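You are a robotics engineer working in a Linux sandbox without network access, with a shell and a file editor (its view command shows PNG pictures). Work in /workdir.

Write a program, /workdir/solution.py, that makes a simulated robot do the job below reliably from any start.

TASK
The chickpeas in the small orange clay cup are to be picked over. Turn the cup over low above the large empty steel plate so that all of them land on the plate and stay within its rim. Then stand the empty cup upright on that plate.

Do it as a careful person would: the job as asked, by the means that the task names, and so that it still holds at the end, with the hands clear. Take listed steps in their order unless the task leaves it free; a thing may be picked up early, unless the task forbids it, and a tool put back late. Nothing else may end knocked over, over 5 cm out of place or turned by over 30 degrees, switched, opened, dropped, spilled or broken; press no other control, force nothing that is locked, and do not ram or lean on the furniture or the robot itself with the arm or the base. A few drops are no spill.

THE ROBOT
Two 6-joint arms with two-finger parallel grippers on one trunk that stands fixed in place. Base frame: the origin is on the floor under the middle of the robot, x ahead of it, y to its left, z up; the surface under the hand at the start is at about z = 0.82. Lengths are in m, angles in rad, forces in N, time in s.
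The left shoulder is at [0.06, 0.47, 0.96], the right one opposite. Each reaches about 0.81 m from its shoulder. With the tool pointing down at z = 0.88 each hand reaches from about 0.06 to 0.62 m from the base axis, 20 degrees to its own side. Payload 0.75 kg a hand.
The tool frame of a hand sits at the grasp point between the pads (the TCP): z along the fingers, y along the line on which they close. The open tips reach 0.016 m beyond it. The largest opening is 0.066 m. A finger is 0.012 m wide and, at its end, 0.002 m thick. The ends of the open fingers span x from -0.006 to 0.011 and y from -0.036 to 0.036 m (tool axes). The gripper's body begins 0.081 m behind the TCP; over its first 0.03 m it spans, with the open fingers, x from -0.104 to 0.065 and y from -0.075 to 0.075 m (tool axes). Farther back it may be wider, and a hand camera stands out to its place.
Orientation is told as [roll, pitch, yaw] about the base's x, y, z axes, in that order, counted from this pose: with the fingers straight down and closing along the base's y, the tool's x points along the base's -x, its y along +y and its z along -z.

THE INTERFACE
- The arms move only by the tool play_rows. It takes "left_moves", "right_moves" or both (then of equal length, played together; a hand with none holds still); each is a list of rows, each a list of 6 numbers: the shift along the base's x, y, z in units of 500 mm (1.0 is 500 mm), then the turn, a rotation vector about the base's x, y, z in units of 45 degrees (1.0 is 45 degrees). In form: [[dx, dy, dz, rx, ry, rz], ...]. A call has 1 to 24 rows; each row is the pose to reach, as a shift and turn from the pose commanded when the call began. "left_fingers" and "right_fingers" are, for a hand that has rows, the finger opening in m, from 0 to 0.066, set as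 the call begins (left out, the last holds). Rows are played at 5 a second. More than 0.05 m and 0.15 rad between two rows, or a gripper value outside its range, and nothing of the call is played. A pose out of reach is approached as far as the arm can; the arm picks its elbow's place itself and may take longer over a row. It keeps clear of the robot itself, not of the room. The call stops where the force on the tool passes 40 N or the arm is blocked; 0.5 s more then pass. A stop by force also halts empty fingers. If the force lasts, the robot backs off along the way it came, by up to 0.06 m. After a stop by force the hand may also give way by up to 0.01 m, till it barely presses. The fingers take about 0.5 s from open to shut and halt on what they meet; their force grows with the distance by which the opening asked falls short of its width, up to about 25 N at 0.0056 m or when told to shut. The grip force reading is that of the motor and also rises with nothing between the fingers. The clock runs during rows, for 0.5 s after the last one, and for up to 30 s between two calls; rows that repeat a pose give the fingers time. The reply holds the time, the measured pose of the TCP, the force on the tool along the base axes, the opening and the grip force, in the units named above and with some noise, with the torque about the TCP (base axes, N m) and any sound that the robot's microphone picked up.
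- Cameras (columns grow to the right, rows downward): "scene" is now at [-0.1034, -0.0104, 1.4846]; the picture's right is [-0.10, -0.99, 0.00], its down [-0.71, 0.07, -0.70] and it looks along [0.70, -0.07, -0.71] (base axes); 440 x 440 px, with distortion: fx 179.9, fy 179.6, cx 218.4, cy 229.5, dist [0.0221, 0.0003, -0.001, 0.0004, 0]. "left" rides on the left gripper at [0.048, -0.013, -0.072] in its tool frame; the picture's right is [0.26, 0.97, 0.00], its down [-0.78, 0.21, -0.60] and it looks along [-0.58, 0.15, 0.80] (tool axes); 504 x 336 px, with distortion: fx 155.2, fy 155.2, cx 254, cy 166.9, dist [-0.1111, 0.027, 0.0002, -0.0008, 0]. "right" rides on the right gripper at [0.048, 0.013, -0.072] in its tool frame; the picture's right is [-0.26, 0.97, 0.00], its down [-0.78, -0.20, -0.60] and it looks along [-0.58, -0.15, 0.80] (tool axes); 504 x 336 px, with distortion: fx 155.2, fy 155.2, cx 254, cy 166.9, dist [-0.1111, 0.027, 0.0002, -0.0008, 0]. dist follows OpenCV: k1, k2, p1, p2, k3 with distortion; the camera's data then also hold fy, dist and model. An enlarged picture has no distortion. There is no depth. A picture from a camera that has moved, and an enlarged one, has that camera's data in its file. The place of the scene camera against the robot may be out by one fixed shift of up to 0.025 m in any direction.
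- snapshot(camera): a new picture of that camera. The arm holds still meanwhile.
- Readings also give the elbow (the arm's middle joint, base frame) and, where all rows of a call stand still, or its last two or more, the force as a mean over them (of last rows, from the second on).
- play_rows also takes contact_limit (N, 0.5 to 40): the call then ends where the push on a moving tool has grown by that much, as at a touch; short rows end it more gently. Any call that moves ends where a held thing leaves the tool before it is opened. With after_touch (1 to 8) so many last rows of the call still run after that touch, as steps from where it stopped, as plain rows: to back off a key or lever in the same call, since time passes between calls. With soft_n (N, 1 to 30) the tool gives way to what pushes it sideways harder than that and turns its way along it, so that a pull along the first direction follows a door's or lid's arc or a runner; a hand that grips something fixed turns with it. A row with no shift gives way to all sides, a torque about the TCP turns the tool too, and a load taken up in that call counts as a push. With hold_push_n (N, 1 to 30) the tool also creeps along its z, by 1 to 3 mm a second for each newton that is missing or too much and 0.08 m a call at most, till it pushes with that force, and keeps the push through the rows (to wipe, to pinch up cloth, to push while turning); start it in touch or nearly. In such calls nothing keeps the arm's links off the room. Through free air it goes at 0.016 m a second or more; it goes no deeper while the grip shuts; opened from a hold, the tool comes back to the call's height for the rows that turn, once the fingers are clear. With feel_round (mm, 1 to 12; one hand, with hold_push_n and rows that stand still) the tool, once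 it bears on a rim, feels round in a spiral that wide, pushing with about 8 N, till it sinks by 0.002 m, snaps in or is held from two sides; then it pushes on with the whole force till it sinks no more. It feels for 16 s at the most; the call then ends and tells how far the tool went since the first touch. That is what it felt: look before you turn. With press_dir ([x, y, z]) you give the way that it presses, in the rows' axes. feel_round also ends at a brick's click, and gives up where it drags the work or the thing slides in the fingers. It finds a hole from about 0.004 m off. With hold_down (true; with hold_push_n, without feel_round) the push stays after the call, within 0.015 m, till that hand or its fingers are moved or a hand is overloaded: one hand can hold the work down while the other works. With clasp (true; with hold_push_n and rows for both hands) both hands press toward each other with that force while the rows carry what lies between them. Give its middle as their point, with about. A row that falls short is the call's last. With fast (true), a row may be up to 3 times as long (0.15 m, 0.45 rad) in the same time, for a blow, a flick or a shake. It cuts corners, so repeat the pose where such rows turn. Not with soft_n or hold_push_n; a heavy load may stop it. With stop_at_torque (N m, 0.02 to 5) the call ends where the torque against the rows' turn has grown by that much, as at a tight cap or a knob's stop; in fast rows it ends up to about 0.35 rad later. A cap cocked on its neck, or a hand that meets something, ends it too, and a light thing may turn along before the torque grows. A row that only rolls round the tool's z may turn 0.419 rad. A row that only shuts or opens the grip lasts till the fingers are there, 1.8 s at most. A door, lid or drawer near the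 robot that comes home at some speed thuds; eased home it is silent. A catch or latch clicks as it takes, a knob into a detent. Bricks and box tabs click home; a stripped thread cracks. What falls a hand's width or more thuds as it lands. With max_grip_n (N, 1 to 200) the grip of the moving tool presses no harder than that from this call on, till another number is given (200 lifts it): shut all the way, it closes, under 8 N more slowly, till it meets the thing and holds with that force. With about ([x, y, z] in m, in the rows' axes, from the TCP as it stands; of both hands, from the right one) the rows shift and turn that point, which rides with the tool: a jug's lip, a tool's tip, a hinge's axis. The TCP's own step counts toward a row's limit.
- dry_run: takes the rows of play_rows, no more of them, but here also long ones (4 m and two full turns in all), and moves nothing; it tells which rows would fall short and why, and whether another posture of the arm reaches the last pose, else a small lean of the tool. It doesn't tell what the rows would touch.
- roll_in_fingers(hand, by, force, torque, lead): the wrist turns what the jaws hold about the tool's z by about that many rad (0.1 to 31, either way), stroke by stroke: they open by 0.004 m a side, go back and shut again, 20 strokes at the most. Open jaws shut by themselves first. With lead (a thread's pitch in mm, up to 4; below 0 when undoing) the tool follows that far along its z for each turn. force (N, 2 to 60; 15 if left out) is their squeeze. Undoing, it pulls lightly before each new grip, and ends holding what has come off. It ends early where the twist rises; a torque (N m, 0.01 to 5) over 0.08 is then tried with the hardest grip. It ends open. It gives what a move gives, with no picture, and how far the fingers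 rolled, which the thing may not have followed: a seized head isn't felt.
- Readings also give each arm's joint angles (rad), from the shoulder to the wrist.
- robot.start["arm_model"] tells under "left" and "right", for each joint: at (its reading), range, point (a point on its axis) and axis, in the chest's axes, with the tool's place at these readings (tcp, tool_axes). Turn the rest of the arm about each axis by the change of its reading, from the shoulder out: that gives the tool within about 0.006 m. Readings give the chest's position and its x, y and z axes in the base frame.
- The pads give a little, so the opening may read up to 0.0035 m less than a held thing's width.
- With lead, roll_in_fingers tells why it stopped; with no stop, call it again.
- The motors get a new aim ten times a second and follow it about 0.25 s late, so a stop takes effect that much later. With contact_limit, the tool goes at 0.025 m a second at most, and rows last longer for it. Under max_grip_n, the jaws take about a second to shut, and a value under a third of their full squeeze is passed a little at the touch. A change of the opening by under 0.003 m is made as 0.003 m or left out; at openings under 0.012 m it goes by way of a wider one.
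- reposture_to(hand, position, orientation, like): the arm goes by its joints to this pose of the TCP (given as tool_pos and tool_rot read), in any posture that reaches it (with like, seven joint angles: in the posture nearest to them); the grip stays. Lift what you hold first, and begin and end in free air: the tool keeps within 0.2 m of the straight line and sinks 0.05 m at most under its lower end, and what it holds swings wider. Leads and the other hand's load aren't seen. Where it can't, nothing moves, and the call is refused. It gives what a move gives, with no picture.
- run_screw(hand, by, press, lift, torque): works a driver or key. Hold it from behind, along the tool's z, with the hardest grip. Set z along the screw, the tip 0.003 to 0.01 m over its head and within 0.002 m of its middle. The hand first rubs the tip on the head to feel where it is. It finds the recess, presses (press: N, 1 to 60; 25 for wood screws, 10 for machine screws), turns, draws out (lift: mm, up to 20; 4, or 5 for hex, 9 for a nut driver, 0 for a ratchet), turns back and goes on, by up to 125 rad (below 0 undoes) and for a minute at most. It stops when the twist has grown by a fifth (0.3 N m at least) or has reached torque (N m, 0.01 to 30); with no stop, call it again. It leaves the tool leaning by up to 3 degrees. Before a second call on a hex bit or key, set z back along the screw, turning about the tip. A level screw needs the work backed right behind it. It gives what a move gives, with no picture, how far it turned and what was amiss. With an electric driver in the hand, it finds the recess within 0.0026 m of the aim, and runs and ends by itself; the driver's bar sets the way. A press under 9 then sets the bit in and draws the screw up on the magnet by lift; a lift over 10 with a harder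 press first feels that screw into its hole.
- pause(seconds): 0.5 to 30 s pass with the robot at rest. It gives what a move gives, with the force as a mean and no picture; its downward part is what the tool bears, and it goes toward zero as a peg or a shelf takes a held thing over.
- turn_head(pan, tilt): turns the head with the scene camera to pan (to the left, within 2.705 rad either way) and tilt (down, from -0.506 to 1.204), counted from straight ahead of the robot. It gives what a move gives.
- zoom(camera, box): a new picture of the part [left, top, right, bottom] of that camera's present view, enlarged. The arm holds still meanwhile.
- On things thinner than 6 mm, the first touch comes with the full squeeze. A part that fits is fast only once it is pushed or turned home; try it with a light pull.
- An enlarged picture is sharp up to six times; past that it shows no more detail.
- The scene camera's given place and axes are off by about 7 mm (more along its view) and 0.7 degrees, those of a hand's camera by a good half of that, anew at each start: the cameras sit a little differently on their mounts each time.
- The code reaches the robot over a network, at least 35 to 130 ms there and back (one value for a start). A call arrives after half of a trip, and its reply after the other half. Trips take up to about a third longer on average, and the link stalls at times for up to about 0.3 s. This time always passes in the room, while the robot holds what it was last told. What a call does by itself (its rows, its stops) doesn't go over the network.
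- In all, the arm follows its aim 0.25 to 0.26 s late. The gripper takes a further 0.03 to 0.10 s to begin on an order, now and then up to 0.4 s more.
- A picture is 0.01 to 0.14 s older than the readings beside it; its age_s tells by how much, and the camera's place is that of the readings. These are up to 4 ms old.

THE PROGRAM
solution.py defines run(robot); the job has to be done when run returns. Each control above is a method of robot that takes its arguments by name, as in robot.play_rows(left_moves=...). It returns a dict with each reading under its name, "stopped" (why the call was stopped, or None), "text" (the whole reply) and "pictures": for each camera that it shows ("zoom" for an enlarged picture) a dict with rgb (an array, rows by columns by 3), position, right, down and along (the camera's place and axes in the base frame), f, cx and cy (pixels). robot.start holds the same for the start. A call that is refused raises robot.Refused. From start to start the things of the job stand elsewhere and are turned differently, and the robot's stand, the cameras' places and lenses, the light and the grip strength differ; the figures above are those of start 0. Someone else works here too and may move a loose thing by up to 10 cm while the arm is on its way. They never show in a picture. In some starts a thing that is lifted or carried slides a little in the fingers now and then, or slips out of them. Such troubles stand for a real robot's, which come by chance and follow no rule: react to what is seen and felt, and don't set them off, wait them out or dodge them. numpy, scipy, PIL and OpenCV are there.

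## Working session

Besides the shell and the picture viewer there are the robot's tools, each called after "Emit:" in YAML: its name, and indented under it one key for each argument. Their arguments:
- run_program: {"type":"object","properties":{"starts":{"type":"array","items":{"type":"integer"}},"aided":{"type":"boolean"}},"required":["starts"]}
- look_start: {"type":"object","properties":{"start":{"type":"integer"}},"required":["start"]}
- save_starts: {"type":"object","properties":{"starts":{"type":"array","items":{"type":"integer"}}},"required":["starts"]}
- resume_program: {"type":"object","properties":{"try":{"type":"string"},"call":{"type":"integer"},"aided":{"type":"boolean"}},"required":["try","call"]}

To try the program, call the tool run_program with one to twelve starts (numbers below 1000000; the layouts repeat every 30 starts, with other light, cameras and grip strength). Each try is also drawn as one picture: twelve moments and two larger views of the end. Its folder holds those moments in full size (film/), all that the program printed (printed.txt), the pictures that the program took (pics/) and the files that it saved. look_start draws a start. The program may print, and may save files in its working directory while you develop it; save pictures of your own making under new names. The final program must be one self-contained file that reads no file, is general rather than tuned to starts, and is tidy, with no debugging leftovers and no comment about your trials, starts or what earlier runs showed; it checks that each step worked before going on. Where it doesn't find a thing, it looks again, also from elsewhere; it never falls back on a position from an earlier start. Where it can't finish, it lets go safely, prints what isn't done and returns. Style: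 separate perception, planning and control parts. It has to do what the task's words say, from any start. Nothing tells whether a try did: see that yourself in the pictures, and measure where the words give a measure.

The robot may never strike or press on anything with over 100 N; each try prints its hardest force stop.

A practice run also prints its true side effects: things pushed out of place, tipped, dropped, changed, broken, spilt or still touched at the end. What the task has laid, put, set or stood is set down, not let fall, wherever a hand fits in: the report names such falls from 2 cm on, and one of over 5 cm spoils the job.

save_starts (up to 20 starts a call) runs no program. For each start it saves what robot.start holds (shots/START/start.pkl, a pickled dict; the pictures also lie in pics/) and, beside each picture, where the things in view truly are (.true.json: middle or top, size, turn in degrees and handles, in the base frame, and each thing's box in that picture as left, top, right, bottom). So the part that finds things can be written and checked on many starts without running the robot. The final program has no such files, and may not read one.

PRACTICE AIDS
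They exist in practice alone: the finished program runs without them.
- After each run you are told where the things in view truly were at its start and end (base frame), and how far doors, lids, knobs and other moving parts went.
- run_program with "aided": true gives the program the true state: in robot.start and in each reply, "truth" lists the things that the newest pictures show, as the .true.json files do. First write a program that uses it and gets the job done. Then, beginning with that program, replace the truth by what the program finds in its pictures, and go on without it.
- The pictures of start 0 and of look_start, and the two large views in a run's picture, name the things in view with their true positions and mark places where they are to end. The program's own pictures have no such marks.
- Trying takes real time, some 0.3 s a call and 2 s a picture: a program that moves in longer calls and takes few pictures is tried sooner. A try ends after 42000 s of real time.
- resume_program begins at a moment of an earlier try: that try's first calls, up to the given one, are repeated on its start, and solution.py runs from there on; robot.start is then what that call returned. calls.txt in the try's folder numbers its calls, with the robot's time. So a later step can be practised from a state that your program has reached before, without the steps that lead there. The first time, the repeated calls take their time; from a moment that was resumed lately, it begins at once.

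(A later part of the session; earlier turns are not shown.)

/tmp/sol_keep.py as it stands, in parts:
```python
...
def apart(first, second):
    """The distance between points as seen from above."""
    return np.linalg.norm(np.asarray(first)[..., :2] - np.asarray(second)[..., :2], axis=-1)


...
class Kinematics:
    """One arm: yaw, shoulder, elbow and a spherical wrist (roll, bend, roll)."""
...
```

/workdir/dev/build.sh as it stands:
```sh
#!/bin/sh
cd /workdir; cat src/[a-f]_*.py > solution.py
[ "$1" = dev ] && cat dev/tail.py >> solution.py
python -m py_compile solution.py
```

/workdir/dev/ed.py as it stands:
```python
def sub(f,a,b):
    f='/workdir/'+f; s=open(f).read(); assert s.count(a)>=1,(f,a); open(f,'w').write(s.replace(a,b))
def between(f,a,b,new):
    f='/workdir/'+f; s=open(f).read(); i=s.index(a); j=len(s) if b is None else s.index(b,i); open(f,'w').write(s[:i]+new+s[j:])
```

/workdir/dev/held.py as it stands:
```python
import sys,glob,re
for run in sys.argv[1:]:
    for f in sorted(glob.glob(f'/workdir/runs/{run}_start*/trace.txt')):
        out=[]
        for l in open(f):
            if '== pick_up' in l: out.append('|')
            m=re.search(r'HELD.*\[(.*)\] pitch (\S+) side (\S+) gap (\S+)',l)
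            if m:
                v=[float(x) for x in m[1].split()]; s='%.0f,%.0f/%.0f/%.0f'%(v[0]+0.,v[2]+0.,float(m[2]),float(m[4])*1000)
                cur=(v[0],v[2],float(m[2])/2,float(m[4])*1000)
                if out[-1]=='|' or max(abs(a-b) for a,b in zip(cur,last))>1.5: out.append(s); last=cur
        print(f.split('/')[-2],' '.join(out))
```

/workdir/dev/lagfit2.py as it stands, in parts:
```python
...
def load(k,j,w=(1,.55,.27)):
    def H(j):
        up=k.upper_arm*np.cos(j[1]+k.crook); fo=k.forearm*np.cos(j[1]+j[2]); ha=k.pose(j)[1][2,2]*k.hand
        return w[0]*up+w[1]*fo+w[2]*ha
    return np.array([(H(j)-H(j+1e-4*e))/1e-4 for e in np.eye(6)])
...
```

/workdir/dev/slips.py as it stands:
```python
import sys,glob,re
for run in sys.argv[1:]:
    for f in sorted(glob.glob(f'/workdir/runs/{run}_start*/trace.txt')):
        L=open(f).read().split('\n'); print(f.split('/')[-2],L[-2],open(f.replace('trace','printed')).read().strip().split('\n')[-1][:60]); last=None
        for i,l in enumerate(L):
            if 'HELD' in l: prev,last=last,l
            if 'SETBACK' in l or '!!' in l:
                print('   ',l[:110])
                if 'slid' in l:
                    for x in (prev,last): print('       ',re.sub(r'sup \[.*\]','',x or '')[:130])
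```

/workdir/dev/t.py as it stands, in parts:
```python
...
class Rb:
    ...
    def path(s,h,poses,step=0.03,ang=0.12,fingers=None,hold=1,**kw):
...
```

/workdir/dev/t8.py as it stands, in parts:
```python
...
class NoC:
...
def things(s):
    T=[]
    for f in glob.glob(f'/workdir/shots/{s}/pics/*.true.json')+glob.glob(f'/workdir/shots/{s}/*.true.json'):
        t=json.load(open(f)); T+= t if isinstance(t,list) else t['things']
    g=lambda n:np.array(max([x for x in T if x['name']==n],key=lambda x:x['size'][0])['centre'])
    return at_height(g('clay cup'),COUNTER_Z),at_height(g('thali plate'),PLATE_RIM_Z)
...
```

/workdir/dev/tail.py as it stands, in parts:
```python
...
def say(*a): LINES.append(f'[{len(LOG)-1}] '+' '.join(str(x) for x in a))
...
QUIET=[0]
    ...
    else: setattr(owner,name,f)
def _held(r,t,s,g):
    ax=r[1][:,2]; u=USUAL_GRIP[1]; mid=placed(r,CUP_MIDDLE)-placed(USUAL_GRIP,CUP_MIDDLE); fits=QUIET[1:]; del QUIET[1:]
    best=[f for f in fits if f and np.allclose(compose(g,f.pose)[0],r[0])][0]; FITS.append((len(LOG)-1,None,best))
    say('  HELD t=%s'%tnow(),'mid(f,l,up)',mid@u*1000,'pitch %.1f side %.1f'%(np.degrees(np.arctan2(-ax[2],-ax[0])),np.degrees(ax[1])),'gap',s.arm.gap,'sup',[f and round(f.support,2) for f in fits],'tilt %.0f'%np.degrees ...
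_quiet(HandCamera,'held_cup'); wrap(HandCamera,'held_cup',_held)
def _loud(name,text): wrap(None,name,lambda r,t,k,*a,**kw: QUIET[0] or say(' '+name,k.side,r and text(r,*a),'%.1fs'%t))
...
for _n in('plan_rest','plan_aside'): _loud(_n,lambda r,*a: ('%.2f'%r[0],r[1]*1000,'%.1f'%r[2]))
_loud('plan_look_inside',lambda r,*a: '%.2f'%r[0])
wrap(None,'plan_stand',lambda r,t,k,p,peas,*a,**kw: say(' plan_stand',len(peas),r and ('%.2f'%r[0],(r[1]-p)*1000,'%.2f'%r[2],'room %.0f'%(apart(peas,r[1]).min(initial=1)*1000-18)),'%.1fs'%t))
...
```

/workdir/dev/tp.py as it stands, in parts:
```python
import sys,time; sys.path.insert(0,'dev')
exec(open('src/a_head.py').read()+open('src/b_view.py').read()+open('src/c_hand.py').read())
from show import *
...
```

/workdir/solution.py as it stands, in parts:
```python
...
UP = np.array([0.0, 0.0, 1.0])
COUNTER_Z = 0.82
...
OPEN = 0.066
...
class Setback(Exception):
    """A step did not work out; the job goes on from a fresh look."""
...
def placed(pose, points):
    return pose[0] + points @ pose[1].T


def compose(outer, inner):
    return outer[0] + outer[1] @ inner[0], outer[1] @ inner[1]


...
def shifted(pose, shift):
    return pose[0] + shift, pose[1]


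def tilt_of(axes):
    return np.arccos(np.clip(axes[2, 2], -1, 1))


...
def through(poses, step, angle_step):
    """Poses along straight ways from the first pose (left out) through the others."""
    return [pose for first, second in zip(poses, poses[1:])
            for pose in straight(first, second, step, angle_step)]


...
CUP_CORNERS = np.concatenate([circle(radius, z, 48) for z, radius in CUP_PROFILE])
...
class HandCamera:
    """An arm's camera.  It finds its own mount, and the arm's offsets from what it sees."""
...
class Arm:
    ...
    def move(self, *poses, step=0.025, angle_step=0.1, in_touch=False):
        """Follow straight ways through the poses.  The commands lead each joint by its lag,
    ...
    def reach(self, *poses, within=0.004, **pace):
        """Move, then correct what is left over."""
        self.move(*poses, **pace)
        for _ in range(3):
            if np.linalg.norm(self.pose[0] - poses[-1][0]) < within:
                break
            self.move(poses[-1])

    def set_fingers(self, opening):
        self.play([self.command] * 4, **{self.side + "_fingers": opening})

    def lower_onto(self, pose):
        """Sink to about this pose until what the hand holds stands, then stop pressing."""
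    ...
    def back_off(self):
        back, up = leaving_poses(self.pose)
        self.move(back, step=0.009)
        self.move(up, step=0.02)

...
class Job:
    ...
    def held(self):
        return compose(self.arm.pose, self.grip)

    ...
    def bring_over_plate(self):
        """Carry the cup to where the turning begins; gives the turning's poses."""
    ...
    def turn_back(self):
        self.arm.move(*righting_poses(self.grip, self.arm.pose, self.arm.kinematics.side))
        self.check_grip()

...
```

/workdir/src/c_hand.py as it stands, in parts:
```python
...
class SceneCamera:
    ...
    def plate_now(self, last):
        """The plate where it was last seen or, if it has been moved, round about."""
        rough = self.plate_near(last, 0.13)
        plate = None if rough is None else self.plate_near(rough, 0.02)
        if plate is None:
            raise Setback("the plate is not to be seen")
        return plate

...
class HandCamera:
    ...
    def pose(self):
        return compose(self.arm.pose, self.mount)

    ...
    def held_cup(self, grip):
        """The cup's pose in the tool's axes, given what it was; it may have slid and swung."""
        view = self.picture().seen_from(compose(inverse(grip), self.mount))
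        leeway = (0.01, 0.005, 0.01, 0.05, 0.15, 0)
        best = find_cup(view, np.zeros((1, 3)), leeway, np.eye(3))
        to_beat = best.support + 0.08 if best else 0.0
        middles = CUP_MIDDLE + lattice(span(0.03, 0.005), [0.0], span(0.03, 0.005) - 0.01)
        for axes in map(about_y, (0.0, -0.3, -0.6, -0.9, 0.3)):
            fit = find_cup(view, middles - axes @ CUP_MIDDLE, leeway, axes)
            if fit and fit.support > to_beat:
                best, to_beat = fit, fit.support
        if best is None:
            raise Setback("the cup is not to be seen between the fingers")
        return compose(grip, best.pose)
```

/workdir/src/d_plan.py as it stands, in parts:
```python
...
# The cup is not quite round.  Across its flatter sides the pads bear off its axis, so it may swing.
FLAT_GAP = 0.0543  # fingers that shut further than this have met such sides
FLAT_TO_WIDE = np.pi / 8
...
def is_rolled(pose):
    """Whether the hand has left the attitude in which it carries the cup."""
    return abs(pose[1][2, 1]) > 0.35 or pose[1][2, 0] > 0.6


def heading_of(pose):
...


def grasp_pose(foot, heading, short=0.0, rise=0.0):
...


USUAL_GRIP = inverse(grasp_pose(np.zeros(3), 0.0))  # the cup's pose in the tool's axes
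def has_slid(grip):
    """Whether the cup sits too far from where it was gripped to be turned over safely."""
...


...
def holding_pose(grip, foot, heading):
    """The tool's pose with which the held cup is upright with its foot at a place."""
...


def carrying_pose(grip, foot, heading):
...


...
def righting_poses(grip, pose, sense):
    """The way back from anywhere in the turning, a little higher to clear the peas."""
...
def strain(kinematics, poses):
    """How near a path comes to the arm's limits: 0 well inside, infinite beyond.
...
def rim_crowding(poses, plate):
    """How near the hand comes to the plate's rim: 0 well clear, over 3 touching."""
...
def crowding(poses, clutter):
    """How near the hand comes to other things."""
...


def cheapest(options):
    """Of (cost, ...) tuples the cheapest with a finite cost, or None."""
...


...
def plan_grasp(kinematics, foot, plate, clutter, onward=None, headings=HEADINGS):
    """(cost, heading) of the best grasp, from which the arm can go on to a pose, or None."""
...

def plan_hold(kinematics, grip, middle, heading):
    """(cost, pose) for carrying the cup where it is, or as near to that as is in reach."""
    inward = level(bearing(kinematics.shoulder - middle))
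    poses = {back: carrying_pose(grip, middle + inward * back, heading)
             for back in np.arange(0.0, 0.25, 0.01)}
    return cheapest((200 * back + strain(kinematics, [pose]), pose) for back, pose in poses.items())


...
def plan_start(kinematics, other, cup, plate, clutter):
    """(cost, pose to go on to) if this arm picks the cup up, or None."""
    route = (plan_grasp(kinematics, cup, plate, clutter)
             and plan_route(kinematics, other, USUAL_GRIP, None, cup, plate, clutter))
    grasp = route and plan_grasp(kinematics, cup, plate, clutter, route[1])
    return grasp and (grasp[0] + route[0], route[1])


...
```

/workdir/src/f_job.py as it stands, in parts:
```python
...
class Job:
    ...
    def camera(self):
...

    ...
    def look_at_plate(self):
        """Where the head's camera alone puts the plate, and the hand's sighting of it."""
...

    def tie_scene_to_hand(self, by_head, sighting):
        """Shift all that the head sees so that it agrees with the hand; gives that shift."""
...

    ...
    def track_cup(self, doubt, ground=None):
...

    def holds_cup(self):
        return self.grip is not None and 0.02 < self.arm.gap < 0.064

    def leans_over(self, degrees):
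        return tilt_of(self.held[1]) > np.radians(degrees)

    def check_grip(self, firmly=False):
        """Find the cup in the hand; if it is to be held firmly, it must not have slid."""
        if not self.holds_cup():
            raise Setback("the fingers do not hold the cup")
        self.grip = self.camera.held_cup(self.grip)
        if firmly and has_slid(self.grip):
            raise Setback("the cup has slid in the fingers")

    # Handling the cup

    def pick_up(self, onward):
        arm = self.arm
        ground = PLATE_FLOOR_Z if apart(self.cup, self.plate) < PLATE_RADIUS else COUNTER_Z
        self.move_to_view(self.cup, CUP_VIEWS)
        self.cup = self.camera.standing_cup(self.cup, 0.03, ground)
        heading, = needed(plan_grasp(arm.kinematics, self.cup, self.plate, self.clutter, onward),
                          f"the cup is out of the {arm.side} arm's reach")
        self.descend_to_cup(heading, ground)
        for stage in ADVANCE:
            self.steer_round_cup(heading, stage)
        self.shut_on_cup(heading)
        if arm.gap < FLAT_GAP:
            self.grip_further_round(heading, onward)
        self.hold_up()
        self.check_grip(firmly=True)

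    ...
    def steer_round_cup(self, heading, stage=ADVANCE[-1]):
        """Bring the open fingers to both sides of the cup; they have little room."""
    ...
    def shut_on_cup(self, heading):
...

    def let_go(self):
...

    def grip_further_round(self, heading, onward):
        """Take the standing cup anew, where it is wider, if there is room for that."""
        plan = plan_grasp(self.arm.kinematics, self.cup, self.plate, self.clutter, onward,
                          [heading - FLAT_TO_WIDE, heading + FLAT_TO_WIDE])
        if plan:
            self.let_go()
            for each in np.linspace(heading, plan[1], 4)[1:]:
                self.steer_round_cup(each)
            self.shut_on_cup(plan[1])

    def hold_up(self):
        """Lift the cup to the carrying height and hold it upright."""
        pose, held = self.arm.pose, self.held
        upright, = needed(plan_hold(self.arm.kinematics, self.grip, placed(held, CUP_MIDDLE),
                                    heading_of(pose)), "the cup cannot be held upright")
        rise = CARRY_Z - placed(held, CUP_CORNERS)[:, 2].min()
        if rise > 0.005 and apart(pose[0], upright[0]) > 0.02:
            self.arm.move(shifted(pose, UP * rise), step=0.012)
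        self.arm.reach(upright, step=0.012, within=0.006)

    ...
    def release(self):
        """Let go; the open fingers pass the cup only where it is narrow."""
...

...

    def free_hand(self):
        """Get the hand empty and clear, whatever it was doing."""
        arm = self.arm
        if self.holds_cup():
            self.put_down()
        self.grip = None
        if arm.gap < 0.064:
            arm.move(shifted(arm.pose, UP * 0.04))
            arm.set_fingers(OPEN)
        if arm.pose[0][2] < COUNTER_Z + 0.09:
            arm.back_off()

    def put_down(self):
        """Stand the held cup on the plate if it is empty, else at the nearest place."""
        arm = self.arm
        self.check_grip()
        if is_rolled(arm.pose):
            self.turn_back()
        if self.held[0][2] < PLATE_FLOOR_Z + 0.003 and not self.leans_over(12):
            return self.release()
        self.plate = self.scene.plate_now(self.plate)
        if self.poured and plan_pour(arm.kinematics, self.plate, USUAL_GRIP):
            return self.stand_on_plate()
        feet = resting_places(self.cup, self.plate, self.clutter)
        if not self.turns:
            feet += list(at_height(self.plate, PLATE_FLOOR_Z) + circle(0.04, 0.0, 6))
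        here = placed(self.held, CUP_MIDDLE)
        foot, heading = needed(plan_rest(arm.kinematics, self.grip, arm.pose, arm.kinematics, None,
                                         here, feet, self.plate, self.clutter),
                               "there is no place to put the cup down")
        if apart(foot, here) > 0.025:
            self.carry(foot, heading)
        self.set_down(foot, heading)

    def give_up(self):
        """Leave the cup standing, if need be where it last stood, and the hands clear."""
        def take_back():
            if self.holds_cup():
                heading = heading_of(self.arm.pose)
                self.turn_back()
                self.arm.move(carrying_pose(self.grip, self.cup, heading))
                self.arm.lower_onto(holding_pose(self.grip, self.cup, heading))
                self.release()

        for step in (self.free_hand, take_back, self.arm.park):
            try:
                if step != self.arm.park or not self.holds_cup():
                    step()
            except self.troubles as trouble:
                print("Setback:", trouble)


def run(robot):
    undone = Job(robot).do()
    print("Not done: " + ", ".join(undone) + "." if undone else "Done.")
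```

```bash
cd /workdir && cat dev/t8.py | head -30; cat > /tmp/e.py <<'E'
import sys; sys.path.insert(0,'/workdir/dev')
from ed import *
sub('src/d_plan.py','def plan_hold(','''def plan_regrip(kinematics, foot, heading, plate, clutter):
    """(cost, headings) that take the open fingers round the cup to where it is wider, or None."""
    options = []
    for sense in (1, -1):
        headings = heading + sense * np.linspace(0, FLAT_TO_WIDE, 4)[1:]
        poses = [grasp_pose(foot, each) for each in headings]
        crowded = crowding(poses, clutter) + rim_crowding(poses, plate)
        if crowded < 1.5:
            lifted = carrying_pose(USUAL_GRIP, foot, headings[-1])
            options.append((crowded + strain(kinematics, [*poses, lifted]), headings))
    return cheapest(options)


def plan_hold(''')
between('src/f_job.py','    def grip_further_round','    def hold_up','''    def grip_further_round(self, heading):
        """Take the standing cup anew where it is wider, if there is room for that."""
        plan = plan_regrip(self.arm.kinematics, self.cup, heading, self.plate, self.clutter)
        if plan:
            self.let_go()
            for heading in plan[1]:
                self.steer_round_cup(heading)
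            self.shut_on_cup(heading)

''')
sub('src/f_job.py','self.grip_further_round(heading, onward)','self.grip_further_round(heading)')
sub('dev/tail.py',"_loud('plan_look_inside'","_loud('plan_regrip',lambda r,*a: '%.2f %.2f'%(r[0],r[1][-1]))\n_loud('plan_look_inside'")
E
python /tmp/e.py; dev/build.sh; cat > dev/t14.py <<'E'
import sys; sys.path.insert(0,'dev')
from t8 import *
for s in range(20):
    cup,pl=things(s); st=pickle.load(open(f'shots/{s}/start.pkl','rb'))
    K={h:Kinematics(st,h) for h in('right','left')}; C=NoC(); C.is_bare=lambda p: (p[...,0]>0.31)&(p[...,0]<0.5)&(abs(p[...,1])<0.3)
    P=cheapest((lambda p: p and (*p,h))(plan_start(K[h],K['left' if h=='right' else 'right'],cup,pl,C)) for h in K)
    k=K[P[2]]; g=plan_grasp(k,cup,pl,C,P[1]); r=plan_regrip(k,cup,g[1],pl,C)
    print(s,np.round(cup[:2],2),np.round(pl[:2],2),'d %.3f'%apart(cup,pl),P[2],'%.2f'%P[0],np.round(g,2),r and (round(float(r[0]),2),round(float(r[1][-1]),2)))
E
python dev/t14.py
```

```text
import sys,time,pickle,json,glob; sys.path.insert(0,'dev')
exec(''.join(open(f).read() for f in sorted(glob.glob('src/[a-f]_*.py'))))
from show import *
np.set_printoptions(suppress=True,linewidth=200,precision=2)
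class NoC:
    def clearance(s,p): return np.ones(len(p))
def things(s):
    T=[]
    for f in glob.glob(f'/workdir/shots/{s}/pics/*.true.json')+glob.glob(f'/workdir/shots/{s}/*.true.json'):
        t=json.load(open(f)); T+= t if isinstance(t,list) else t['things']
    g=lambda n:np.array(max([x for x in T if x['name']==n],key=lambda x:x['size'][0])['centre'])
    return at_height(g('clay cup'),COUNTER_Z),at_height(g('thali plate'),PLATE_RIM_Z)
if __name__=='__main__':
  for s in range(20):
    st=pickle.load(open(f'shots/{s}/start.pkl','rb')); cup,pl=things(s); cl=NoC()
    if s in S: L=load('007',s); cl=Clutter(View(pic(L,'cup')),cup,[]); f=find_cup(cl.view,cup+lattice(span(.05,.005),span(.05,.005),[0]),(.02,.02,.003,.05,.05,0),np.eye(3)); v=cl.view.seen_from(shifted(cl.view.pose,cup-f.pose[0])); cl=Clutter(v,cup,[cup+CUP_CORNERS,pl+PLATE_RIM,pl+PLATE_RIM-UP*.015])
    out=[];t=time.time()
    for h in('right','left'):
        k=Kinematics(st,h); p=plan_pour(k,pl,USUAL_GRIP); g=p and plan_grasp(k,cup,pl,cl,p[1][0])
        out.append(f"{h[0]} pour {p and (round(float(p[0]),2),np.round((p[1][0][0]-pl)[:2]*1000),round(float(bearing(p[1][0][1][:,2])),1))} grasp {g and np.round(g,2)}")
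    print(s,cup[:2],pl[:2],' | '.join(out),round(time.time()-t,1))
0 [ 0.56 -0.25] [0.41 0.05] d 0.341 right 0.24 [ 0.12 -0.2 ] (0.0, -0.59)
1 [ 0.45 -0.25] [0.44 0.07] d 0.319 right 1.59 [ 0.45 -0.1 ] (0.0, -0.49)
2 [ 0.42 -0.17] [0.5  0.07] d 0.251 right 3.74 [0.95 0.  ] (0.0, -0.39)
3 [ 0.48 -0.25] [0.47 0.1 ] d 0.355 right 2.72 [ 0.02 -0.1 ] (0.0, -0.49)
4 [ 0.42 -0.16] [0.41 0.07] d 0.238 right 0.72 [0.16 0.1 ] (0.0, -0.29)
5 [ 0.29 -0.08] [0.36 0.25] d 0.336 left 0.04 [ 0.04 -0.2 ] (0.0, -0.59)
6 [ 0.59 -0.13] [0.46 0.07] d 0.235 right 2.13 [0.58 0.  ] (1.4, -0.39)
7 [ 0.41 -0.18] [0.41 0.29] d 0.474 right 1.69 [0. 0.] (0.0, -0.39)
8 [ 0.35 -0.16] [0.43 0.12] d 0.293 left 1.89 [ 1.89 -0.7 ] (2.02, -1.09)
9 [ 0.5  -0.18] [0.41 0.13] d 0.323 right 2.00 [0. 0.] (0.0, -0.39)
10 [ 0.54 -0.05] [0.4  0.17] d 0.265 right 1.55 [0. 0.] (0.75, 0.39)
11 [ 0.38 -0.24] [0.35 0.13] d 0.373 right 2.19 [0.59 0.  ] (0.0, -0.39)
12 [ 0.47 -0.07] [0.48 0.16] d 0.237 left 1.12 [ 1.12 -0.5 ] None
13 [ 0.47 -0.22] [0.41 0.02] d 0.249 right 0.09 [ 0.05 -0.1 ] (0.0, -0.49)
14 [ 0.53 -0.15] [0.41 0.06] d 0.248 right 0.49 [0.17 0.  ] (0.0, -0.39)
15 [ 0.3  -0.09] [0.4  0.18] d 0.294 left 0.06 [ 0.06 -0.3 ] (0.21, -0.69)
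16 [ 0.5  -0.06] [0.44 0.13] d 0.209 right 1.78 [0.01 0.  ] (0.78, 0.39)
17 [ 0.49 -0.23] [0.41 0.14] d 0.373 right 1.82 [ 0.02 -0.1 ] (0.0, -0.49)
18 [ 0.49 -0.16] [0.49 0.12] d 0.286 right 1.66 [0. 0.] (0.0, -0.39)
19 [ 0.43 -0.13] [0.43 0.16] d 0.289 right 1.48 [0. 0.] (0.0, -0.39)
```

```bash
cd /workdir && cat > /tmp/e.py <<'E'
import sys; sys.path.insert(0,'/workdir/dev')
from ed import *
sub('src/d_plan.py','''    return grasp and (grasp[0] + route[0], route[1])
''','''    if not grasp:
        return None
    cramped = plan_regrip(kinematics, cup, grasp[1], plate, clutter) is None
    return grasp[0] + route[0] + 1.5 * cramped, route[1]
''')
sub('src/c_hand.py','''        """The cup's pose in the tool's axes, given what it was; it may have slid and swung."""''','''        """The cup's pose in the tool's axes, or None.  It may have slid and swung since."""''')
sub('src/c_hand.py','''        if best is None:
            raise Setback("the cup is not to be seen between the fingers")
        return compose(grip, best.pose)
''','''        return best and compose(grip, best.pose)
''')
between('src/f_job.py','    def holds_cup','    def leans_over','')
between('src/f_job.py','    def check_grip','    # Handling the cup','''    def check_grip(self, firmly=False):
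        """Find the cup in the hand; if it is to be held firmly, it must not have slid."""
        halted = 0.02 < self.arm.gap < 0.064
        grip = self.camera.held_cup(self.grip) if halted else None
        if grip is None:
            if not halted or self.arm.squeeze < 0.5:
                self.grip = None
            raise Setback("the cup is not to be seen between the fingers")
        self.grip = grip
        if firmly and has_slid(grip):
            raise Setback("the cup has slid in the fingers")

''')
between('src/f_job.py','    def free_hand','    def put_down','''    def free_hand(self):
        """Get the hand empty and clear, whatever it was doing."""
        arm = self.arm
        if self.grip is not None:
            self.put_down()
        if arm.gap < 0.02:  # the tips may be inside the cup
            arm.move(shifted(arm.pose, UP * 0.04))
        if arm.gap < 0.064:
            arm.set_fingers(OPEN)
        if arm.pose[0][2] < COUNTER_Z + 0.09:
            arm.back_off()

''')
sub('src/f_job.py','''            return self.release()
        self.plate = self.scene.plate_now(self.plate)
''','''            return self.release()
        arm.set_fingers(0.0)
        self.plate = self.scene.plate_now(self.plate)
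''')
between('src/f_job.py','    def give_up','def run(robot)','''    def take_back(self):
        """Without looking, stand the held cup where it last stood."""
        heading = heading_of(self.arm.pose)
        if is_rolled(self.arm.pose):
            self.arm.move(*righting_poses(self.grip, self.arm.pose, self.arm.kinematics.side))
        self.arm.move(carrying_pose(self.grip, self.cup, heading))
        self.arm.lower_onto(holding_pose(self.grip, self.cup, heading))
        self.release()

    def lower_and_let_go(self):
        """Leave the held cup, as it is, on whatever is under it."""
        height = placed(self.held, CUP_CORNERS)[:, 2].min() - COUNTER_Z
        self.arm.move(shifted(self.arm.pose, -UP * height), step=0.005, in_touch=True)
        self.let_go()

    def give_up(self):
        """Get rid of the cup in the gentlest way that works, and take the hand away."""
        def quietly(step):
            try:
                step()
            except self.troubles as trouble:
                print("Setback:", trouble)

        for step in (self.put_down, self.take_back, self.lower_and_let_go, self.let_go):
            if self.grip is not None:
                quietly(step)
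        quietly(self.free_hand)
        quietly(self.arm.park)


''')
sub('dev/tail.py','''def _held(r,t,s,g):
''','''def _held(r,t,s,g):
    if r is None: del QUIET[1:]; return say('  held: none')
''')
sub('dev/tail.py',"'gap',s.arm.gap,'sup'","'gap',s.arm.gap,'sq',s.arm.squeeze,'sup'")
E
python /tmp/e.py; cat > dev/exp_lift.py <<'E'

# ---- experiment: repeated lifts
LIFTS=[0]; NL=10
def _attempt(self):
    if LIFTS[0]>=NL: self.poured=self.stood=self.landed=True; self.survey=lambda: None; return
    arm=self.arm=min(self.arms,key=lambda a: (plan_grasp(a.kinematics,self.cup,self.plate,self.clutter) or [9])[0]+apart(a.kinematics.shoulder,self.cup)*3)
    by_head, sighting = self.look_at_plate()
    self.cup = self.cup + self.tie_scene_to_hand(by_head, sighting)
    LIFTS[0]+=1
    self.pick_up(None)
    home=self.cup.copy(); heading=plan_grasp(arm.kinematics,self.cup,self.plate,self.clutter)[1]
    while True:
        arm.reach(holding_pose(self.grip, home + UP * 0.012, heading+0.17), step=0.01)
        arm.lower_onto(holding_pose(self.grip, home, heading+0.17))
        self.let_go()
        if LIFTS[0]>=NL: return
        say('== pick_up')
        self.track_cup(0.015); self.steer_round_cup(heading); LIFTS[0]+=1
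        self.shut_on_cup(heading)
        if arm.gap<FLAT_GAP: self.grip_further_round(heading)
        self.hold_up(); self.check_grip(True)
Job.attempt=_attempt
E
python dev/t14.py | sed -n '9p;13p'; dev/build.sh dev; cat dev/exp_lift.py >> solution.py; sed -i "s/if '== pick_up' in l: out.append('|')/if '== pick_up' in l: out.append('|')\n            if '== grip_further' in l: out.append('R'); last=(99,)*4/" dev/held.py
```

```text
8 [ 0.35 -0.16] [0.43 0.12] d 0.293 left 1.89 [ 1.89 -0.7 ] (2.02, -1.09)
12 [ 0.47 -0.07] [0.48 0.16] d 0.237 right 1.41 [0. 0.] (0.0, -0.39)
```

Emit:
run_program:
  starts: [12,31,37,43,72]

```text
start 12: the program ran to its end; ended at 262 s after 237 calls; force stops 0; side effects: none; picture: runs/033_start12/film.png
truly, at the start (base frame, m): clay cup middle [0.466, -0.072, 0.855], turned -42.0 degrees; thali plate middle [0.484, 0.164, 0.833], turned 178.0 degrees; hand mill crank middle [0.69, 0.316, 0.898], turned to -0.0 degrees (shut 0.0, open 360.0); puri press lid middle [0.601, -0.29, 0.857], turned to -0.0 degrees (shut 0.0, open 105.0)
truly, at the end (base frame, m): clay cup middle [0.47, -0.069, 0.855], turned 149.0 degrees; thali plate middle [0.484, 0.164, 0.833], turned 178.0 degrees; dough ball middle [0.5, -0.54, 0.839]; thali plate middle [0.5, -0.57, 0.833], turned 180.0 degrees; dough ball middle [0.5, -0.6, 0.839]; puri press lid middle [0.601, -0.29, 0.857], turned to -0.0 degrees (shut 0.0, open 105.0)
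truly, parts that move: hand mill crank turns from 0 (shut) to 360 (open) degrees: -0 at the start, -0 to -0 on the way, -0 at the end; puri press lid turns from 0 (shut) to 105 (open) degrees: -0 at the start, -0 to -0 on the way, -0 at the end; churn crank turns from 0 (shut) to 360 (open) degrees: -0 at the start, -0 to -0 on the way, -0 at the end; churn paddle turns from 0 (shut) to 360 (open) degrees: -0 at the start, -0 to -0 on the way, -0 at the end; utensil drawer slides from 0 (shut) to 336 (open) mm: 0 at the start, 0 to 0 on the way, 0 at the end; churn head slides from 0 (shut) to 140 (open) mm: -0 at the start, -0 to -0 on the way, -0 at the end
Setback: the cup has slid in the fingers
Done.

start 31: the program ran to its end; ended at 314 s after 268 calls; force stops 0; side effects: none; picture: runs/033_start31/film.png
truly, at the start (base frame, m): clay cup middle [0.446, -0.247, 0.855], turned 70.0 degrees; thali plate middle [0.439, 0.072, 0.833], turned 84.0 degrees; puri press lid middle [0.551, -0.34, 0.857], turned to -0.0 degrees (shut 0.0, open 105.0)
truly, at the end (base frame, m): clay cup middle [0.449, -0.249, 0.855], turned -25.0 degrees; thali plate middle [0.439, 0.072, 0.833], turned 84.0 degrees; dough ball middle [0.45, -0.59, 0.839]; thali plate middle [0.45, -0.62, 0.833], turned -180.0 degrees; dough ball middle [0.45, -0.65, 0.839]; puri press lid middle [0.551, -0.34, 0.857], turned to -0.0 degrees (shut 0.0, open 105.0)
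truly, parts that move: puri press lid turns from 0 (shut) to 105 (open) degrees: -0 at the start, -0 to -0 on the way, -0 at the end; churn crank turns from 0 (shut) to 360 (open) degrees: -0 at the start, -0 to -0 on the way, -0 at the end; churn paddle turns from 0 (shut) to 360 (open) degrees: -0 at the start, -0 to -0 on the way, -0 at the end; churn head slides from 0 (shut) to 140 (open) mm: -0 at the start, -0 to -0 on the way, -0 at the end; utensil drawer slides from 0 (shut) to 336 (open) mm: 0 at the start, 0 to 0 on the way, 0 at the end; hand mill crank turns from 0 (shut) to 360 (open) degrees: -0 at the start, -0 to -0 on the way, -0 at the end
Setback: the cup has slid in the fingers
Done.

start 37: the program ran to its end; ended at 303 s after 258 calls; force stops 0; side effects: none; picture: runs/033_start37/film.png
truly, at the start (base frame, m): clay cup middle [0.413, -0.181, 0.855], turned -95.0 degrees; thali plate middle [0.408, 0.293, 0.833], turned 2.0 degrees; hand mill crank middle [0.64, 0.316, 0.898], turned to -0.0 degrees (shut 0.0, open 360.0); puri press lid middle [0.551, -0.29, 0.857], turned to -0.0 degrees (shut 0.0, open 105.0)
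truly, at the end (base frame, m): clay cup middle [0.427, -0.175, 0.855], turned 96.0 degrees; thali plate middle [0.408, 0.293, 0.833], turned 2.0 degrees; dough ball middle [0.45, -0.54, 0.839]; thali plate middle [0.45, -0.57, 0.833], turned 180.0 degrees; dough ball middle [0.45, -0.6, 0.839]; puri press lid middle [0.551, -0.29, 0.857], turned to -0.0 degrees (shut 0.0, open 105.0); hand mill crank middle [0.64, 0.316, 0.898], turned to -0.0 degrees (shut 0.0, open 360.0)
truly, parts that move: hand mill crank turns from 0 (shut) to 360 (open) degrees: -0 at the start, -0 to -0 on the way, -0 at the end; puri press lid turns from 0 (shut) to 105 (open) degrees: -0 at the start, -0 to -0 on the way, -0 at the end; utensil drawer slides from 0 (shut) to 336 (open) mm: 0 at the start, 0 to 0 on the way, 0 at the end; churn paddle turns from 0 (shut) to 360 (open) degrees: -0 at the start, -0 to -0 on the way, -0 at the end; churn crank turns from 0 (shut) to 360 (open) degrees: -0 at the start, -0 to -0 on the way, -0 at the end; churn head slides from 0 (shut) to 140 (open) mm: -0 at the start, -0 to -0 on the way, -0 at the end
Setback: the cup has slid in the fingers
Done.

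start 43: the program ran to its end; ended at 221 s after 197 calls; force stops 0; side effects: none; picture: runs/033_start43/film.png
truly, at the start (base frame, m): clay cup middle [0.474, -0.218, 0.855], turned 143.0 degrees; thali plate middle [0.413, 0.023, 0.833], turned -3.0 degrees; puri press lid middle [0.551, -0.39, 0.857], turned to -0.0 degrees (shut 0.0, open 105.0); hand mill crank middle [0.64, 0.216, 0.898], turned to -0.0 degrees (shut 0.0, open 360.0)
truly, at the end (base frame, m): clay cup middle [0.475, -0.218, 0.855], turned -24.0 degrees; thali plate middle [0.413, 0.023, 0.833], turned -3.0 degrees; dough ball middle [0.45, -0.64, 0.839]; puri press lid middle [0.551, -0.39, 0.857], turned to -0.0 degrees (shut 0.0, open 105.0); thali plate middle [0.45, -0.67, 0.833], turned 180.0 degrees; dough ball middle [0.45, -0.7, 0.839]
truly, parts that move: puri press lid turns from 0 (shut) to 105 (open) degrees: -0 at the start, -0 to -0 on the way, -0 at the end; hand mill crank turns from 0 (shut) to 360 (open) degrees: -0 at the start, -0 to -0 on the way, -0 at the end; churn paddle turns from 0 (shut) to 360 (open) degrees: -0 at the start, -0 to -0 on the way, -0 at the end; churn crank turns from 0 (shut) to 360 (open) degrees: -0 at the start, -0 to -0 on the way, -0 at the end; churn head slides from 0 (shut) to 140 (open) mm: -0 at the start, -0 to -0 on the way, -0 at the end; utensil drawer slides from 0 (shut) to 336 (open) mm: 0 at the start, 0 to 0 on the way, 0 at the end
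Done.

start 72: the program ran to its end; ended at 288 s after 256 calls; force stops 0; side effects: none; picture: runs/033_start72/film.png
truly, at the start (base frame, m): clay cup middle [0.466, -0.072, 0.855], turned -42.0 degrees; thali plate middle [0.484, 0.164, 0.833], turned 178.0 degrees
truly, at the end (base frame, m): clay cup middle [0.464, -0.07, 0.855], turned 163.0 degrees; thali plate middle [0.484, 0.164, 0.833], turned 178.0 degrees; dough ball middle [0.5, -0.54, 0.839]; thali plate middle [0.5, -0.57, 0.833], turned -180.0 degrees; dough ball middle [0.5, -0.6, 0.839]; puri press lid middle [0.601, -0.29, 0.857], turned to -0.0 degrees (shut 0.0, open 105.0)
truly, parts that move: puri press lid turns from 0 (shut) to 105 (open) degrees: -0 at the start, -0 to -0 on the way, -0 at the end; churn crank turns from 0 (shut) to 360 (open) degrees: -0 at the start, -0 to -0 on the way, -0 at the end; churn paddle turns from 0 (shut) to 360 (open) degrees: -0 at the start, -0 to -0 on the way, -0 at the end; utensil drawer slides from 0 (shut) to 336 (open) mm: 0 at the start, 0 to 0 on the way, 0 at the end; churn head slides from 0 (shut) to 140 (open) mm: -0 at the start, -0 to -0 on the way, -0 at the end; hand mill crank turns from 0 (shut) to 360 (open) degrees: -0 at the start, -0 to -0 on the way, -0 at the end
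Setback: the cup has slid in the fingers
Done.
```

```bash
cd /workdir && sed -i 's/ gap (\\S+)/ gap (\\S+)/' dev/held.py; python dev/held.py 033; python dev/slips.py 033
```

```text
033_start12 | -1,-0/41/56 | 0,0/42/53 R 0,-0/42/56 | -2,-1/40/56 | -1,0/41/54 2,-38/57/57 | -1,1/42/53 R 0,-0/41/56 | -2,-0/41/56 | 2,3/42/54 | 0,0/41/53 R 0,1/41/56 | 1,-1/41/54 R -0,-1/41/56 | -0,-1/41/56
033_start31 | -2,0/40/52 R -1,0/39/56 | 1,1/40/54 R -0,-0/40/56 -2,-23/39/57 | -3,0/40/52 R -1,-0/40/56 | -0,-0/40/54 | -1,-1/39/53 R 1,-1/40/56 | -1,2/41/52 R 0,-1/40/56 | -2,-1/38/55 | -2,-2/40/53 R -0,-1/40/56 | 0,-1/39/56 -2,-0/43/53 | -0,-2/39/53 R -1,-0/40/56 -2,-0/41/55
033_start37 | -2,-0/40/56 | 1,1/40/54 R 1,1/42/56 | -0,-1/41/56 -1,-10/41/57 | -1,-1/41/54 R -0,0/42/55 -1,-28/45/56 | -1,0/40/54 R 1,0/41/56 | -1,-2/41/52 R -0,1/41/56 -1,-9/42/57 | -0,-0/40/56 | -2,-2/41/53 R 0,0/41/56 | 1,1/41/55 | 1,2/41/52 R -0,1/42/56
033_start43 | -2,-0/41/54 R -0,-0/42/55 | -3,-3/41/56 | -1,-1/41/54 -2,-1/44/53 | -0,2/41/52 R -1,0/41/56 | -1,2/41/54 R -0,-1/42/55 1,-0/44/54 | 0,1/42/56 | -2,-0/41/55 | -0,-1/42/54 R -0,0/41/55 | -3,-2/41/56 | -2,-0/41/54
033_start72 | -1,0/41/56 | -1,-0/41/54 R 1,0/41/56 | -0,1/41/56 | -1,-1/41/54 R 1,-1/41/56 | 1,-1/41/56 | -1,-1/41/54 R -1,0/42/55 2,-36/53/57 -1,-34/49/57 | -1,-1/41/54 R -0,-0/41/56 | -0,-1/41/56 | -0,1/41/55 | 2,-2/41/53 R -1,-0/41/56
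033_start12 [237] end t=260.1 Done.
    [84] SETBACK the cup has slid in the fingers
        [82]   HELD t=85.8 mid(f,l,up) [-1.3  0.2  0. ] pitch 41.3 side 1.0 gap 0.0543 sq 25.1  tilt 2 1.2s
        [84]   HELD t=88.9 mid(f,l,up) [  1.7   0.2 -37.5] pitch 57.3 side 0.7 gap 0.057 sq 23.9  tilt 16 1.1s
033_start31 [268] end t=312.2 Done.
    [69] SETBACK the cup has slid in the fingers
        [67]   HELD t=71.4 mid(f,l,up) [-0.1 -0.2 -0.3] pitch 40.0 side 1.1 gap 0.0556 sq 27.4  tilt 1 1.4s
        [69]   HELD t=74.5 mid(f,l,up) [ -2.2  -2.4 -23.1] pitch 39.0 side 2.5 gap 0.0572 sq 27.0  tilt 2 0.9s
033_start37 [258] end t=300.6 Done.
    [95] SETBACK the cup has slid in the fingers
        [93]   HELD t=104.0 mid(f,l,up) [-0.5 -0.1 -0. ] pitch 41.5 side 0.7 gap 0.0551 sq 32.8  tilt 2 1.2s
        [95]   HELD t=106.9 mid(f,l,up) [ -1.3  -0.4 -27.6] pitch 44.8 side -1.6 gap 0.0562 sq 33.4  tilt 4 1.0s
033_start43 [197] end t=219.0 Done.
033_start72 [256] end t=286.2 Done.
    [136] SETBACK the cup has slid in the fingers
        [134]   HELD t=145.5 mid(f,l,up) [-0.6  0.1  0.5] pitch 41.5 side -0.3 gap 0.0552 sq 33.0  tilt 2 1.4s
        [136]   HELD t=148.6 mid(f,l,up) [  1.8  -0.8 -35.5] pitch 53.4 side 1.2 gap 0.057 sq 32.8  tilt 12 1.2s
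```

```bash
cd /workdir && python - <<'E'
import glob,re
P=[]
for f in glob.glob('runs/033_start*/trace.txt'):
    last=None;R=False
    for l in open(f):
        if 'grip_further' in l: R=True
        m=re.search(r'HELD.*\[(.*)\] pitch.* gap (\S+)',l)
        if m:
            g=(float(m[2])*1000, float(m[1].split()[2]))
            if R: P.append((round(last[0]+.19*last[1],1),round(g[0]+.19*g[1],1))); R=False
            last=g
print(sorted(P))
E
sed -n 128,175p runs/033_start72/trace.txt | cut -c1-200
```

```text
[(52.0, 56.0), (52.0, 56.2), (52.1, 56.0), (52.1, 56.2), (52.2, 56.2), (52.3, 56.0), (52.4, 55.8), (52.4, 56.2), (52.5, 55.9), (52.6, 56.1), (52.8, 55.8), (52.9, 56.1), (53.0, 55.8), (53.3, 55.8), (53.3, 55.8), (53.4, 55.6), (53.5, 55.1), (53.5, 55.3), (53.7, 55.6), (53.8, 55.1), (53.8, 55.4), (53.8, 55.7), (53.9, 55.2), (53.9, 55.3), (54.1, 55.5), (54.2, 55.5)]
[81]   HELD t=82.9 mid(f,l,up) [0.  0.2 1.1] pitch 41.5 side -0.2 gap 0.056 sq 33.6 sup [0.93, 0.93, 0.94, 0.53, None, 0.93] tilt 1 1.3s
[82]   move t=85.9 right [480. -67. 861.] err(f,l,z) [-1.7  0.8 -0.9] ang [-1.  -0.5  0.6] bend 0.64 str 0.772 gap 0.056 F [2.1, 5.3, 4.3] lag2 [0.9 3.7]
[83]   move t=87.7 right [483. -66. 850.] err(f,l,z) [0.9 0.8 7.6] ang [ 0.  -0.4  0.5] bend 0.61 str 0.772 gap 0.056 F [-7.0, -6.1, 10.0] lag2 [0.9 3.7]
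[84] == let_go t=88.7
[85] == pick_up
[86]     fit ('0.85', array([466.1, -67.9, 820.1]), 'tilt 0.7') 0.2s
[86]     fit ('0.85', array([466.1, -67.9, 820.1]), 'tilt 0.7') 0.2s
[86] == steer_round_cup t=90.3
[87]   move t=92.3 right [485. -71. 852.] err(f,l,z) [ 1.7 -2.2  1.4] ang [-0.6 -0.4  0.1] bend 0.79 str 0.799 gap 0.0658 F [-9.6, -15.9, 4.0] lag2 [-1.3  1.5]
[88]     fit ('1.00', array([466.3, -68.2, 820. ]), 'tilt 0.0') 0.1s
[88]     fit ('1.00', array([466.3, -68.2, 820. ]), 'tilt 0.0') 0.1s
[89]   move t=93.8 right [483. -66. 852.] err(f,l,z) [0.  2.  1.2] ang [ 0.6  0.3 -0.2] bend 0.79 str 0.803 gap 0.0658 F [-8.3, -14.2, 5.1] lag2 [-1.2  1.5]
[90]     fit ('0.97', array([466. , -67.6, 820.6]), 'tilt 0.1') 0.1s
[90]     fit ('0.97', array([466. , -67.6, 820.6]), 'tilt 0.1') 0.1s
[90] == shut_on_cup t=93.8
[92]   HELD t=95.8 mid(f,l,up) [-1. -0. -1.] pitch 40.7 side 1.5 gap 0.054 sq 33.0 sup [0.97, 0.97, 0.68, 0.56, None, 0.97] tilt 1 1.2s
[92] == grip_further_round t=95.8
[92]  plan_regrip -1.0 0.00 -0.39 0.0s
[92] == let_go t=95.8
[93] == steer_round_cup t=98.4
[94]   move t=99.8 right [484. -69. 852.] err(f,l,z) [ 1.5 -1.1  0.6] ang [-0.2 -0.5  0.2] bend 0.92 str 0.827 gap 0.066 F [-8.4, -15.1, 2.7] lag2 [-3.2 -0.4]
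[95]     fit ('0.96', array([467.2, -65.5, 820.8]), 'tilt 1.0') 0.1s
[95]     fit ('0.94', array([467.2, -65.5, 820.8]), 'tilt 1.0') 0.1s
[95] == steer_round_cup t=99.8
[96]   move t=101.5 right [482. -70. 851.] err(f,l,z) [-1.3 -0.2 -1.1] ang [-0.1  0.2 -0. ] bend 1.06 str 0.857 gap 0.066 F [-9.9, -19.5, 2.5] lag2 [-2.3  0.5]
[97]     fit ('0.96', array([466.3, -64.9, 821.2]), 'tilt 0.6') 0.1s
[97]     fit ('0.96', array([466.3, -64.9, 821.2]), 'tilt 0.6') 0.2s
[97] == steer_round_cup t=101.5
[98]   move t=103.3 right [481. -72. 851.] err(f,l,z) [-1.  -0.5 -0.8] ang [ 0.   0.2 -0.2] bend 1.20 str 0.886 gap 0.066 F [-10.0, -18.8, 3.0] lag2 [-1.4  1.4]
[99]     fit ('1.00', array([466.3, -65. , 819.7]), 'tilt 0.3') 0.1s
[99]     fit ('1.00', array([466.3, -65. , 819.7]), 'tilt 0.3') 0.1s
[99] == shut_on_cup t=103.3
[101]   HELD t=105.2 mid(f,l,up) [ 0.6 -0.2 -1. ] pitch 41.4 side 0.8 gap 0.0556 sq 33.3 sup [0.94, 0.94, 0.85, 0.56, None, 0.94] tilt 1 1.2s
[101] == hold_up t=105.2
[102]   move t=108.1 right [482. -74. 895.] err(f,l,z) [ 1.8 -1.7 -0.3] ang [ 0.2 -0.1 -0.3] bend 1.23 str 0.888 gap 0.0556 F [-0.5, -3.6, -9.4] lag2 [-5.2  1.4]
[103]   HELD t=108.1 mid(f,l,up) [ 0.6 -0.2 -1. ] pitch 41.4 side 0.6 gap 0.0556 sq 33.2 sup [0.97, 0.97, 0.78, 0.57, None, 0.97] tilt 0 1.4s
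[104]   move t=111.7 right [483. -64. 865.] err(f,l,z) [2.1 2.2 1. ] ang [ 0.2 -0.2  0. ] bend 0.62 str 0.775 gap 0.0556 F [9.9, 16.9, -7.3] lag2 [0.1 6.7]
[105]   move t=113.7 right [484. -68. 852.] err(f,l,z) [ 2.2 -1.5  7.2] ang [ 0.4 -0.6  0.2] bend 0.60 str 0.768 gap 0.0556 F [0.6, 4.1, 8.5] lag2 [0.1 6.7]
[106] == let_go t=114.7
[107] == pick_up
[108]     fit ('0.99', array([467.7, -69.9, 820.1]), 'tilt 0.2') 0.1s
[108]     fit ('1.00', array([467.7, -69.9, 820.1]), 'tilt 0.2') 0.1s
[108] == steer_round_cup t=116.3
[109]   move t=118.2 right [487. -69. 857.] err(f,l,z) [2.9 0.6 6.1] ang [ 1.  -0.5 -0. ] bend 0.78 str 0.799 gap 0.0656 F [-8.1, -14.4, 2.8] lag2 [-9.9 -3.3]
[110]     fit ('0.99', array([467.6, -69.7, 819.9]), 'tilt 0.5') 0.1s
[110]     fit ('0.99', array([467.6, -69.7, 819.9]), 'tilt 0.5') 0.2s
[111]   move t=119.9 right [484. -69. 852.] err(f,l,z) [-0.7  1.   0.7] ang [-0.2 -0.1 -0.2] bend 0.80 str 0.800 gap 0.0656 F [-7.9, -13.8, 3.6] lag2 [-7.5 -1. ]
[112]     fit ('0.97', array([467.5, -69.6, 820. ]), 'tilt 0.5') 0.1s
```

```bash
cd /workdir && sed -i 's/^FLAT_GAP = 0.0543/FLAT_GAP = 0.0548/' src/d_plan.py; dev/build.sh dev; cat >> solution.py <<'E'

# ---- experiment: short pours, to get samples with peas left in the cup
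def _pour(self):
    poses=self.bring_over_plate()
    lim=np.radians(CUT[0]); fine=through(poses,0.01,0.02)
    k=next(i for i,p in enumerate(fine) if tilt_of(p[1]@self.grip[1])>lim)
    self.arm.move(*fine[3:k:4],fine[k]); self.turns+=1; self.poured=True
    self.check_grip(); say('CUT tilt',np.degrees(tilt_of(self.held[1])))
    self.turn_back(); CUT[0]+=5
CUT=[82]
Job.pour=_pour; Job.MOST_TURNS=5
_see=HandCamera.sees_peas_in_cup
def _s(self,g): _see(self,g); return CUT[0]<101
HandCamera.sees_peas_in_cup=_s
E
```

```text
(no output)
```

Emit:
run_program:
  starts: [73,64,62]

```text
start 73: the program ran to its end; ended at 436 s after 354 calls; force stops 0; side effects: none; picture: runs/034_start73/film.png
truly, at the start (base frame, m): clay cup middle [0.474, -0.218, 0.855], turned 143.0 degrees; thali plate middle [0.413, 0.023, 0.833], turned -3.0 degrees; puri press lid middle [0.551, -0.39, 0.857], turned to -0.0 degrees (shut 0.0, open 105.0); hand mill crank middle [0.64, 0.216, 0.898], turned to -0.0 degrees (shut 0.0, open 360.0)
truly, at the end (base frame, m): clay cup middle [0.463, 0.043, 0.859], turned -170.0 degrees; thali plate middle [0.413, 0.023, 0.833], turned -3.0 degrees; dough ball middle [0.45, -0.64, 0.839]; puri press lid middle [0.551, -0.39, 0.857], turned to -0.0 degrees (shut 0.0, open 105.0); thali plate middle [0.45, -0.67, 0.833], turned 180.0 degrees; dough ball middle [0.45, -0.7, 0.839]
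truly, parts that move: puri press lid turns from 0 (shut) to 105 (open) degrees: -0 at the start, -0 to -0 on the way, -0 at the end; hand mill crank turns from 0 (shut) to 360 (open) degrees: -0 at the start, -0 to -0 on the way, -0 at the end; churn paddle turns from 0 (shut) to 360 (open) degrees: -0 at the start, -0 to -0 on the way, -0 at the end; churn crank turns from 0 (shut) to 360 (open) degrees: -0 at the start, -0 to -0 on the way, -0 at the end; churn head slides from 0 (shut) to 140 (open) mm: -0 at the start, -0 to -0 on the way, -0 at the end; utensil drawer slides from 0 (shut) to 336 (open) mm: 0 at the start, 0 to 0 on the way, 0 at the end; masala drawer slides from 0 (shut) to 336 (open) mm: 0 at the start, 0 to 0 on the way, 0 at the end
Done.

start 64: the program ran to its end; ended at 428 s after 342 calls; force stops 0; side effects: none; picture: runs/034_start64/film.png
truly, at the start (base frame, m): clay cup middle [0.416, -0.165, 0.855], turned 160.0 degrees; thali plate middle [0.414, 0.073, 0.833], turned 77.0 degrees; puri press lid middle [0.551, -0.39, 0.857], turned to -0.0 degrees (shut 0.0, open 105.0); hand mill crank middle [0.64, 0.216, 0.898], turned to -0.0 degrees (shut 0.0, open 360.0); churn crank middle [0.73, -0.104, 1.022], turned to -0.0 degrees (shut 0.0, open 360.0)
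truly, at the end (base frame, m): clay cup middle [0.461, 0.094, 0.859], turned 177.0 degrees; thali plate middle [0.414, 0.073, 0.833], turned 77.0 degrees; dough ball middle [0.45, -0.64, 0.839]; puri press lid middle [0.551, -0.39, 0.857], turned to -0.0 degrees (shut 0.0, open 105.0); thali plate middle [0.45, -0.67, 0.833], turned 180.0 degrees; dough ball middle [0.45, -0.7, 0.839]
truly, parts that move: puri press lid turns from 0 (shut) to 105 (open) degrees: -0 at the start, -0 to -0 on the way, -0 at the end; hand mill crank turns from 0 (shut) to 360 (open) degrees: -0 at the start, -0 to -0 on the way, -0 at the end; churn crank turns from 0 (shut) to 360 (open) degrees: -0 at the start, -0 to -0 on the way, -0 at the end; churn paddle turns from 0 (shut) to 360 (open) degrees: -0 at the start, -0 to -0 on the way, -0 at the end; churn head slides from 0 (shut) to 140 (open) mm: -0 at the start, -0 to -0 on the way, -0 at the end; utensil drawer slides from 0 (shut) to 336 (open) mm: 0 at the start, 0 to 0 on the way, 0 at the end; masala drawer slides from 0 (shut) to 336 (open) mm: 0 at the start, 0 to 0 on the way, 0 at the end
Done.

start 62: the program ran to its end; ended at 420 s after 355 calls; force stops 0; side effects: none; picture: runs/034_start62/film.png
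truly, at the start (base frame, m): clay cup middle [0.415, -0.17, 0.855], turned -135.0 degrees; thali plate middle [0.499, 0.066, 0.833], turned 3.0 degrees; puri press lid middle [0.601, -0.39, 0.857], turned to -0.0 degrees (shut 0.0, open 105.0)
truly, at the end (base frame, m): clay cup middle [0.54, 0.085, 0.859], turned -110.0 degrees; thali plate middle [0.499, 0.066, 0.833], turned 2.0 degrees; dough ball middle [0.5, -0.64, 0.839]; puri press lid middle [0.601, -0.39, 0.857], turned to -0.0 degrees (shut 0.0, open 105.0); thali plate middle [0.5, -0.67, 0.833], turned -180.0 degrees; dough ball middle [0.5, -0.7, 0.839]; stove right knob middle [0.142, 0.769, 0.875], turned to -0.0 degrees (shut 0.0, open 150.0)
truly, parts that move: puri press lid turns from 0 (shut) to 105 (open) degrees: -0 at the start, -0 to -0 on the way, -0 at the end; stove right knob turns from 0 (shut) to 150 (open) degrees: -0 at the start, -0 to -0 on the way, -0 at the end; churn paddle turns from 0 (shut) to 360 (open) degrees: -0 at the start, -0 to -0 on the way, -0 at the end; churn crank turns from 0 (shut) to 360 (open) degrees: -0 at the start, -0 to -0 on the way, -0 at the end; churn head slides from 0 (shut) to 140 (open) mm: -0 at the start, -0 to -0 on the way, -0 at the end; hand mill crank turns from 0 (shut) to 360 (open) degrees: -0 at the start, -0 to -0 on the way, -0 at the end; utensil drawer slides from 0 (shut) to 336 (open) mm: 0 at the start, 0 to 0 on the way, 0 at the end; masala drawer slides from 0 (shut) to 336 (open) mm: 0 at the start, 0 to 0 on the way, 0 at the end
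Done.
```

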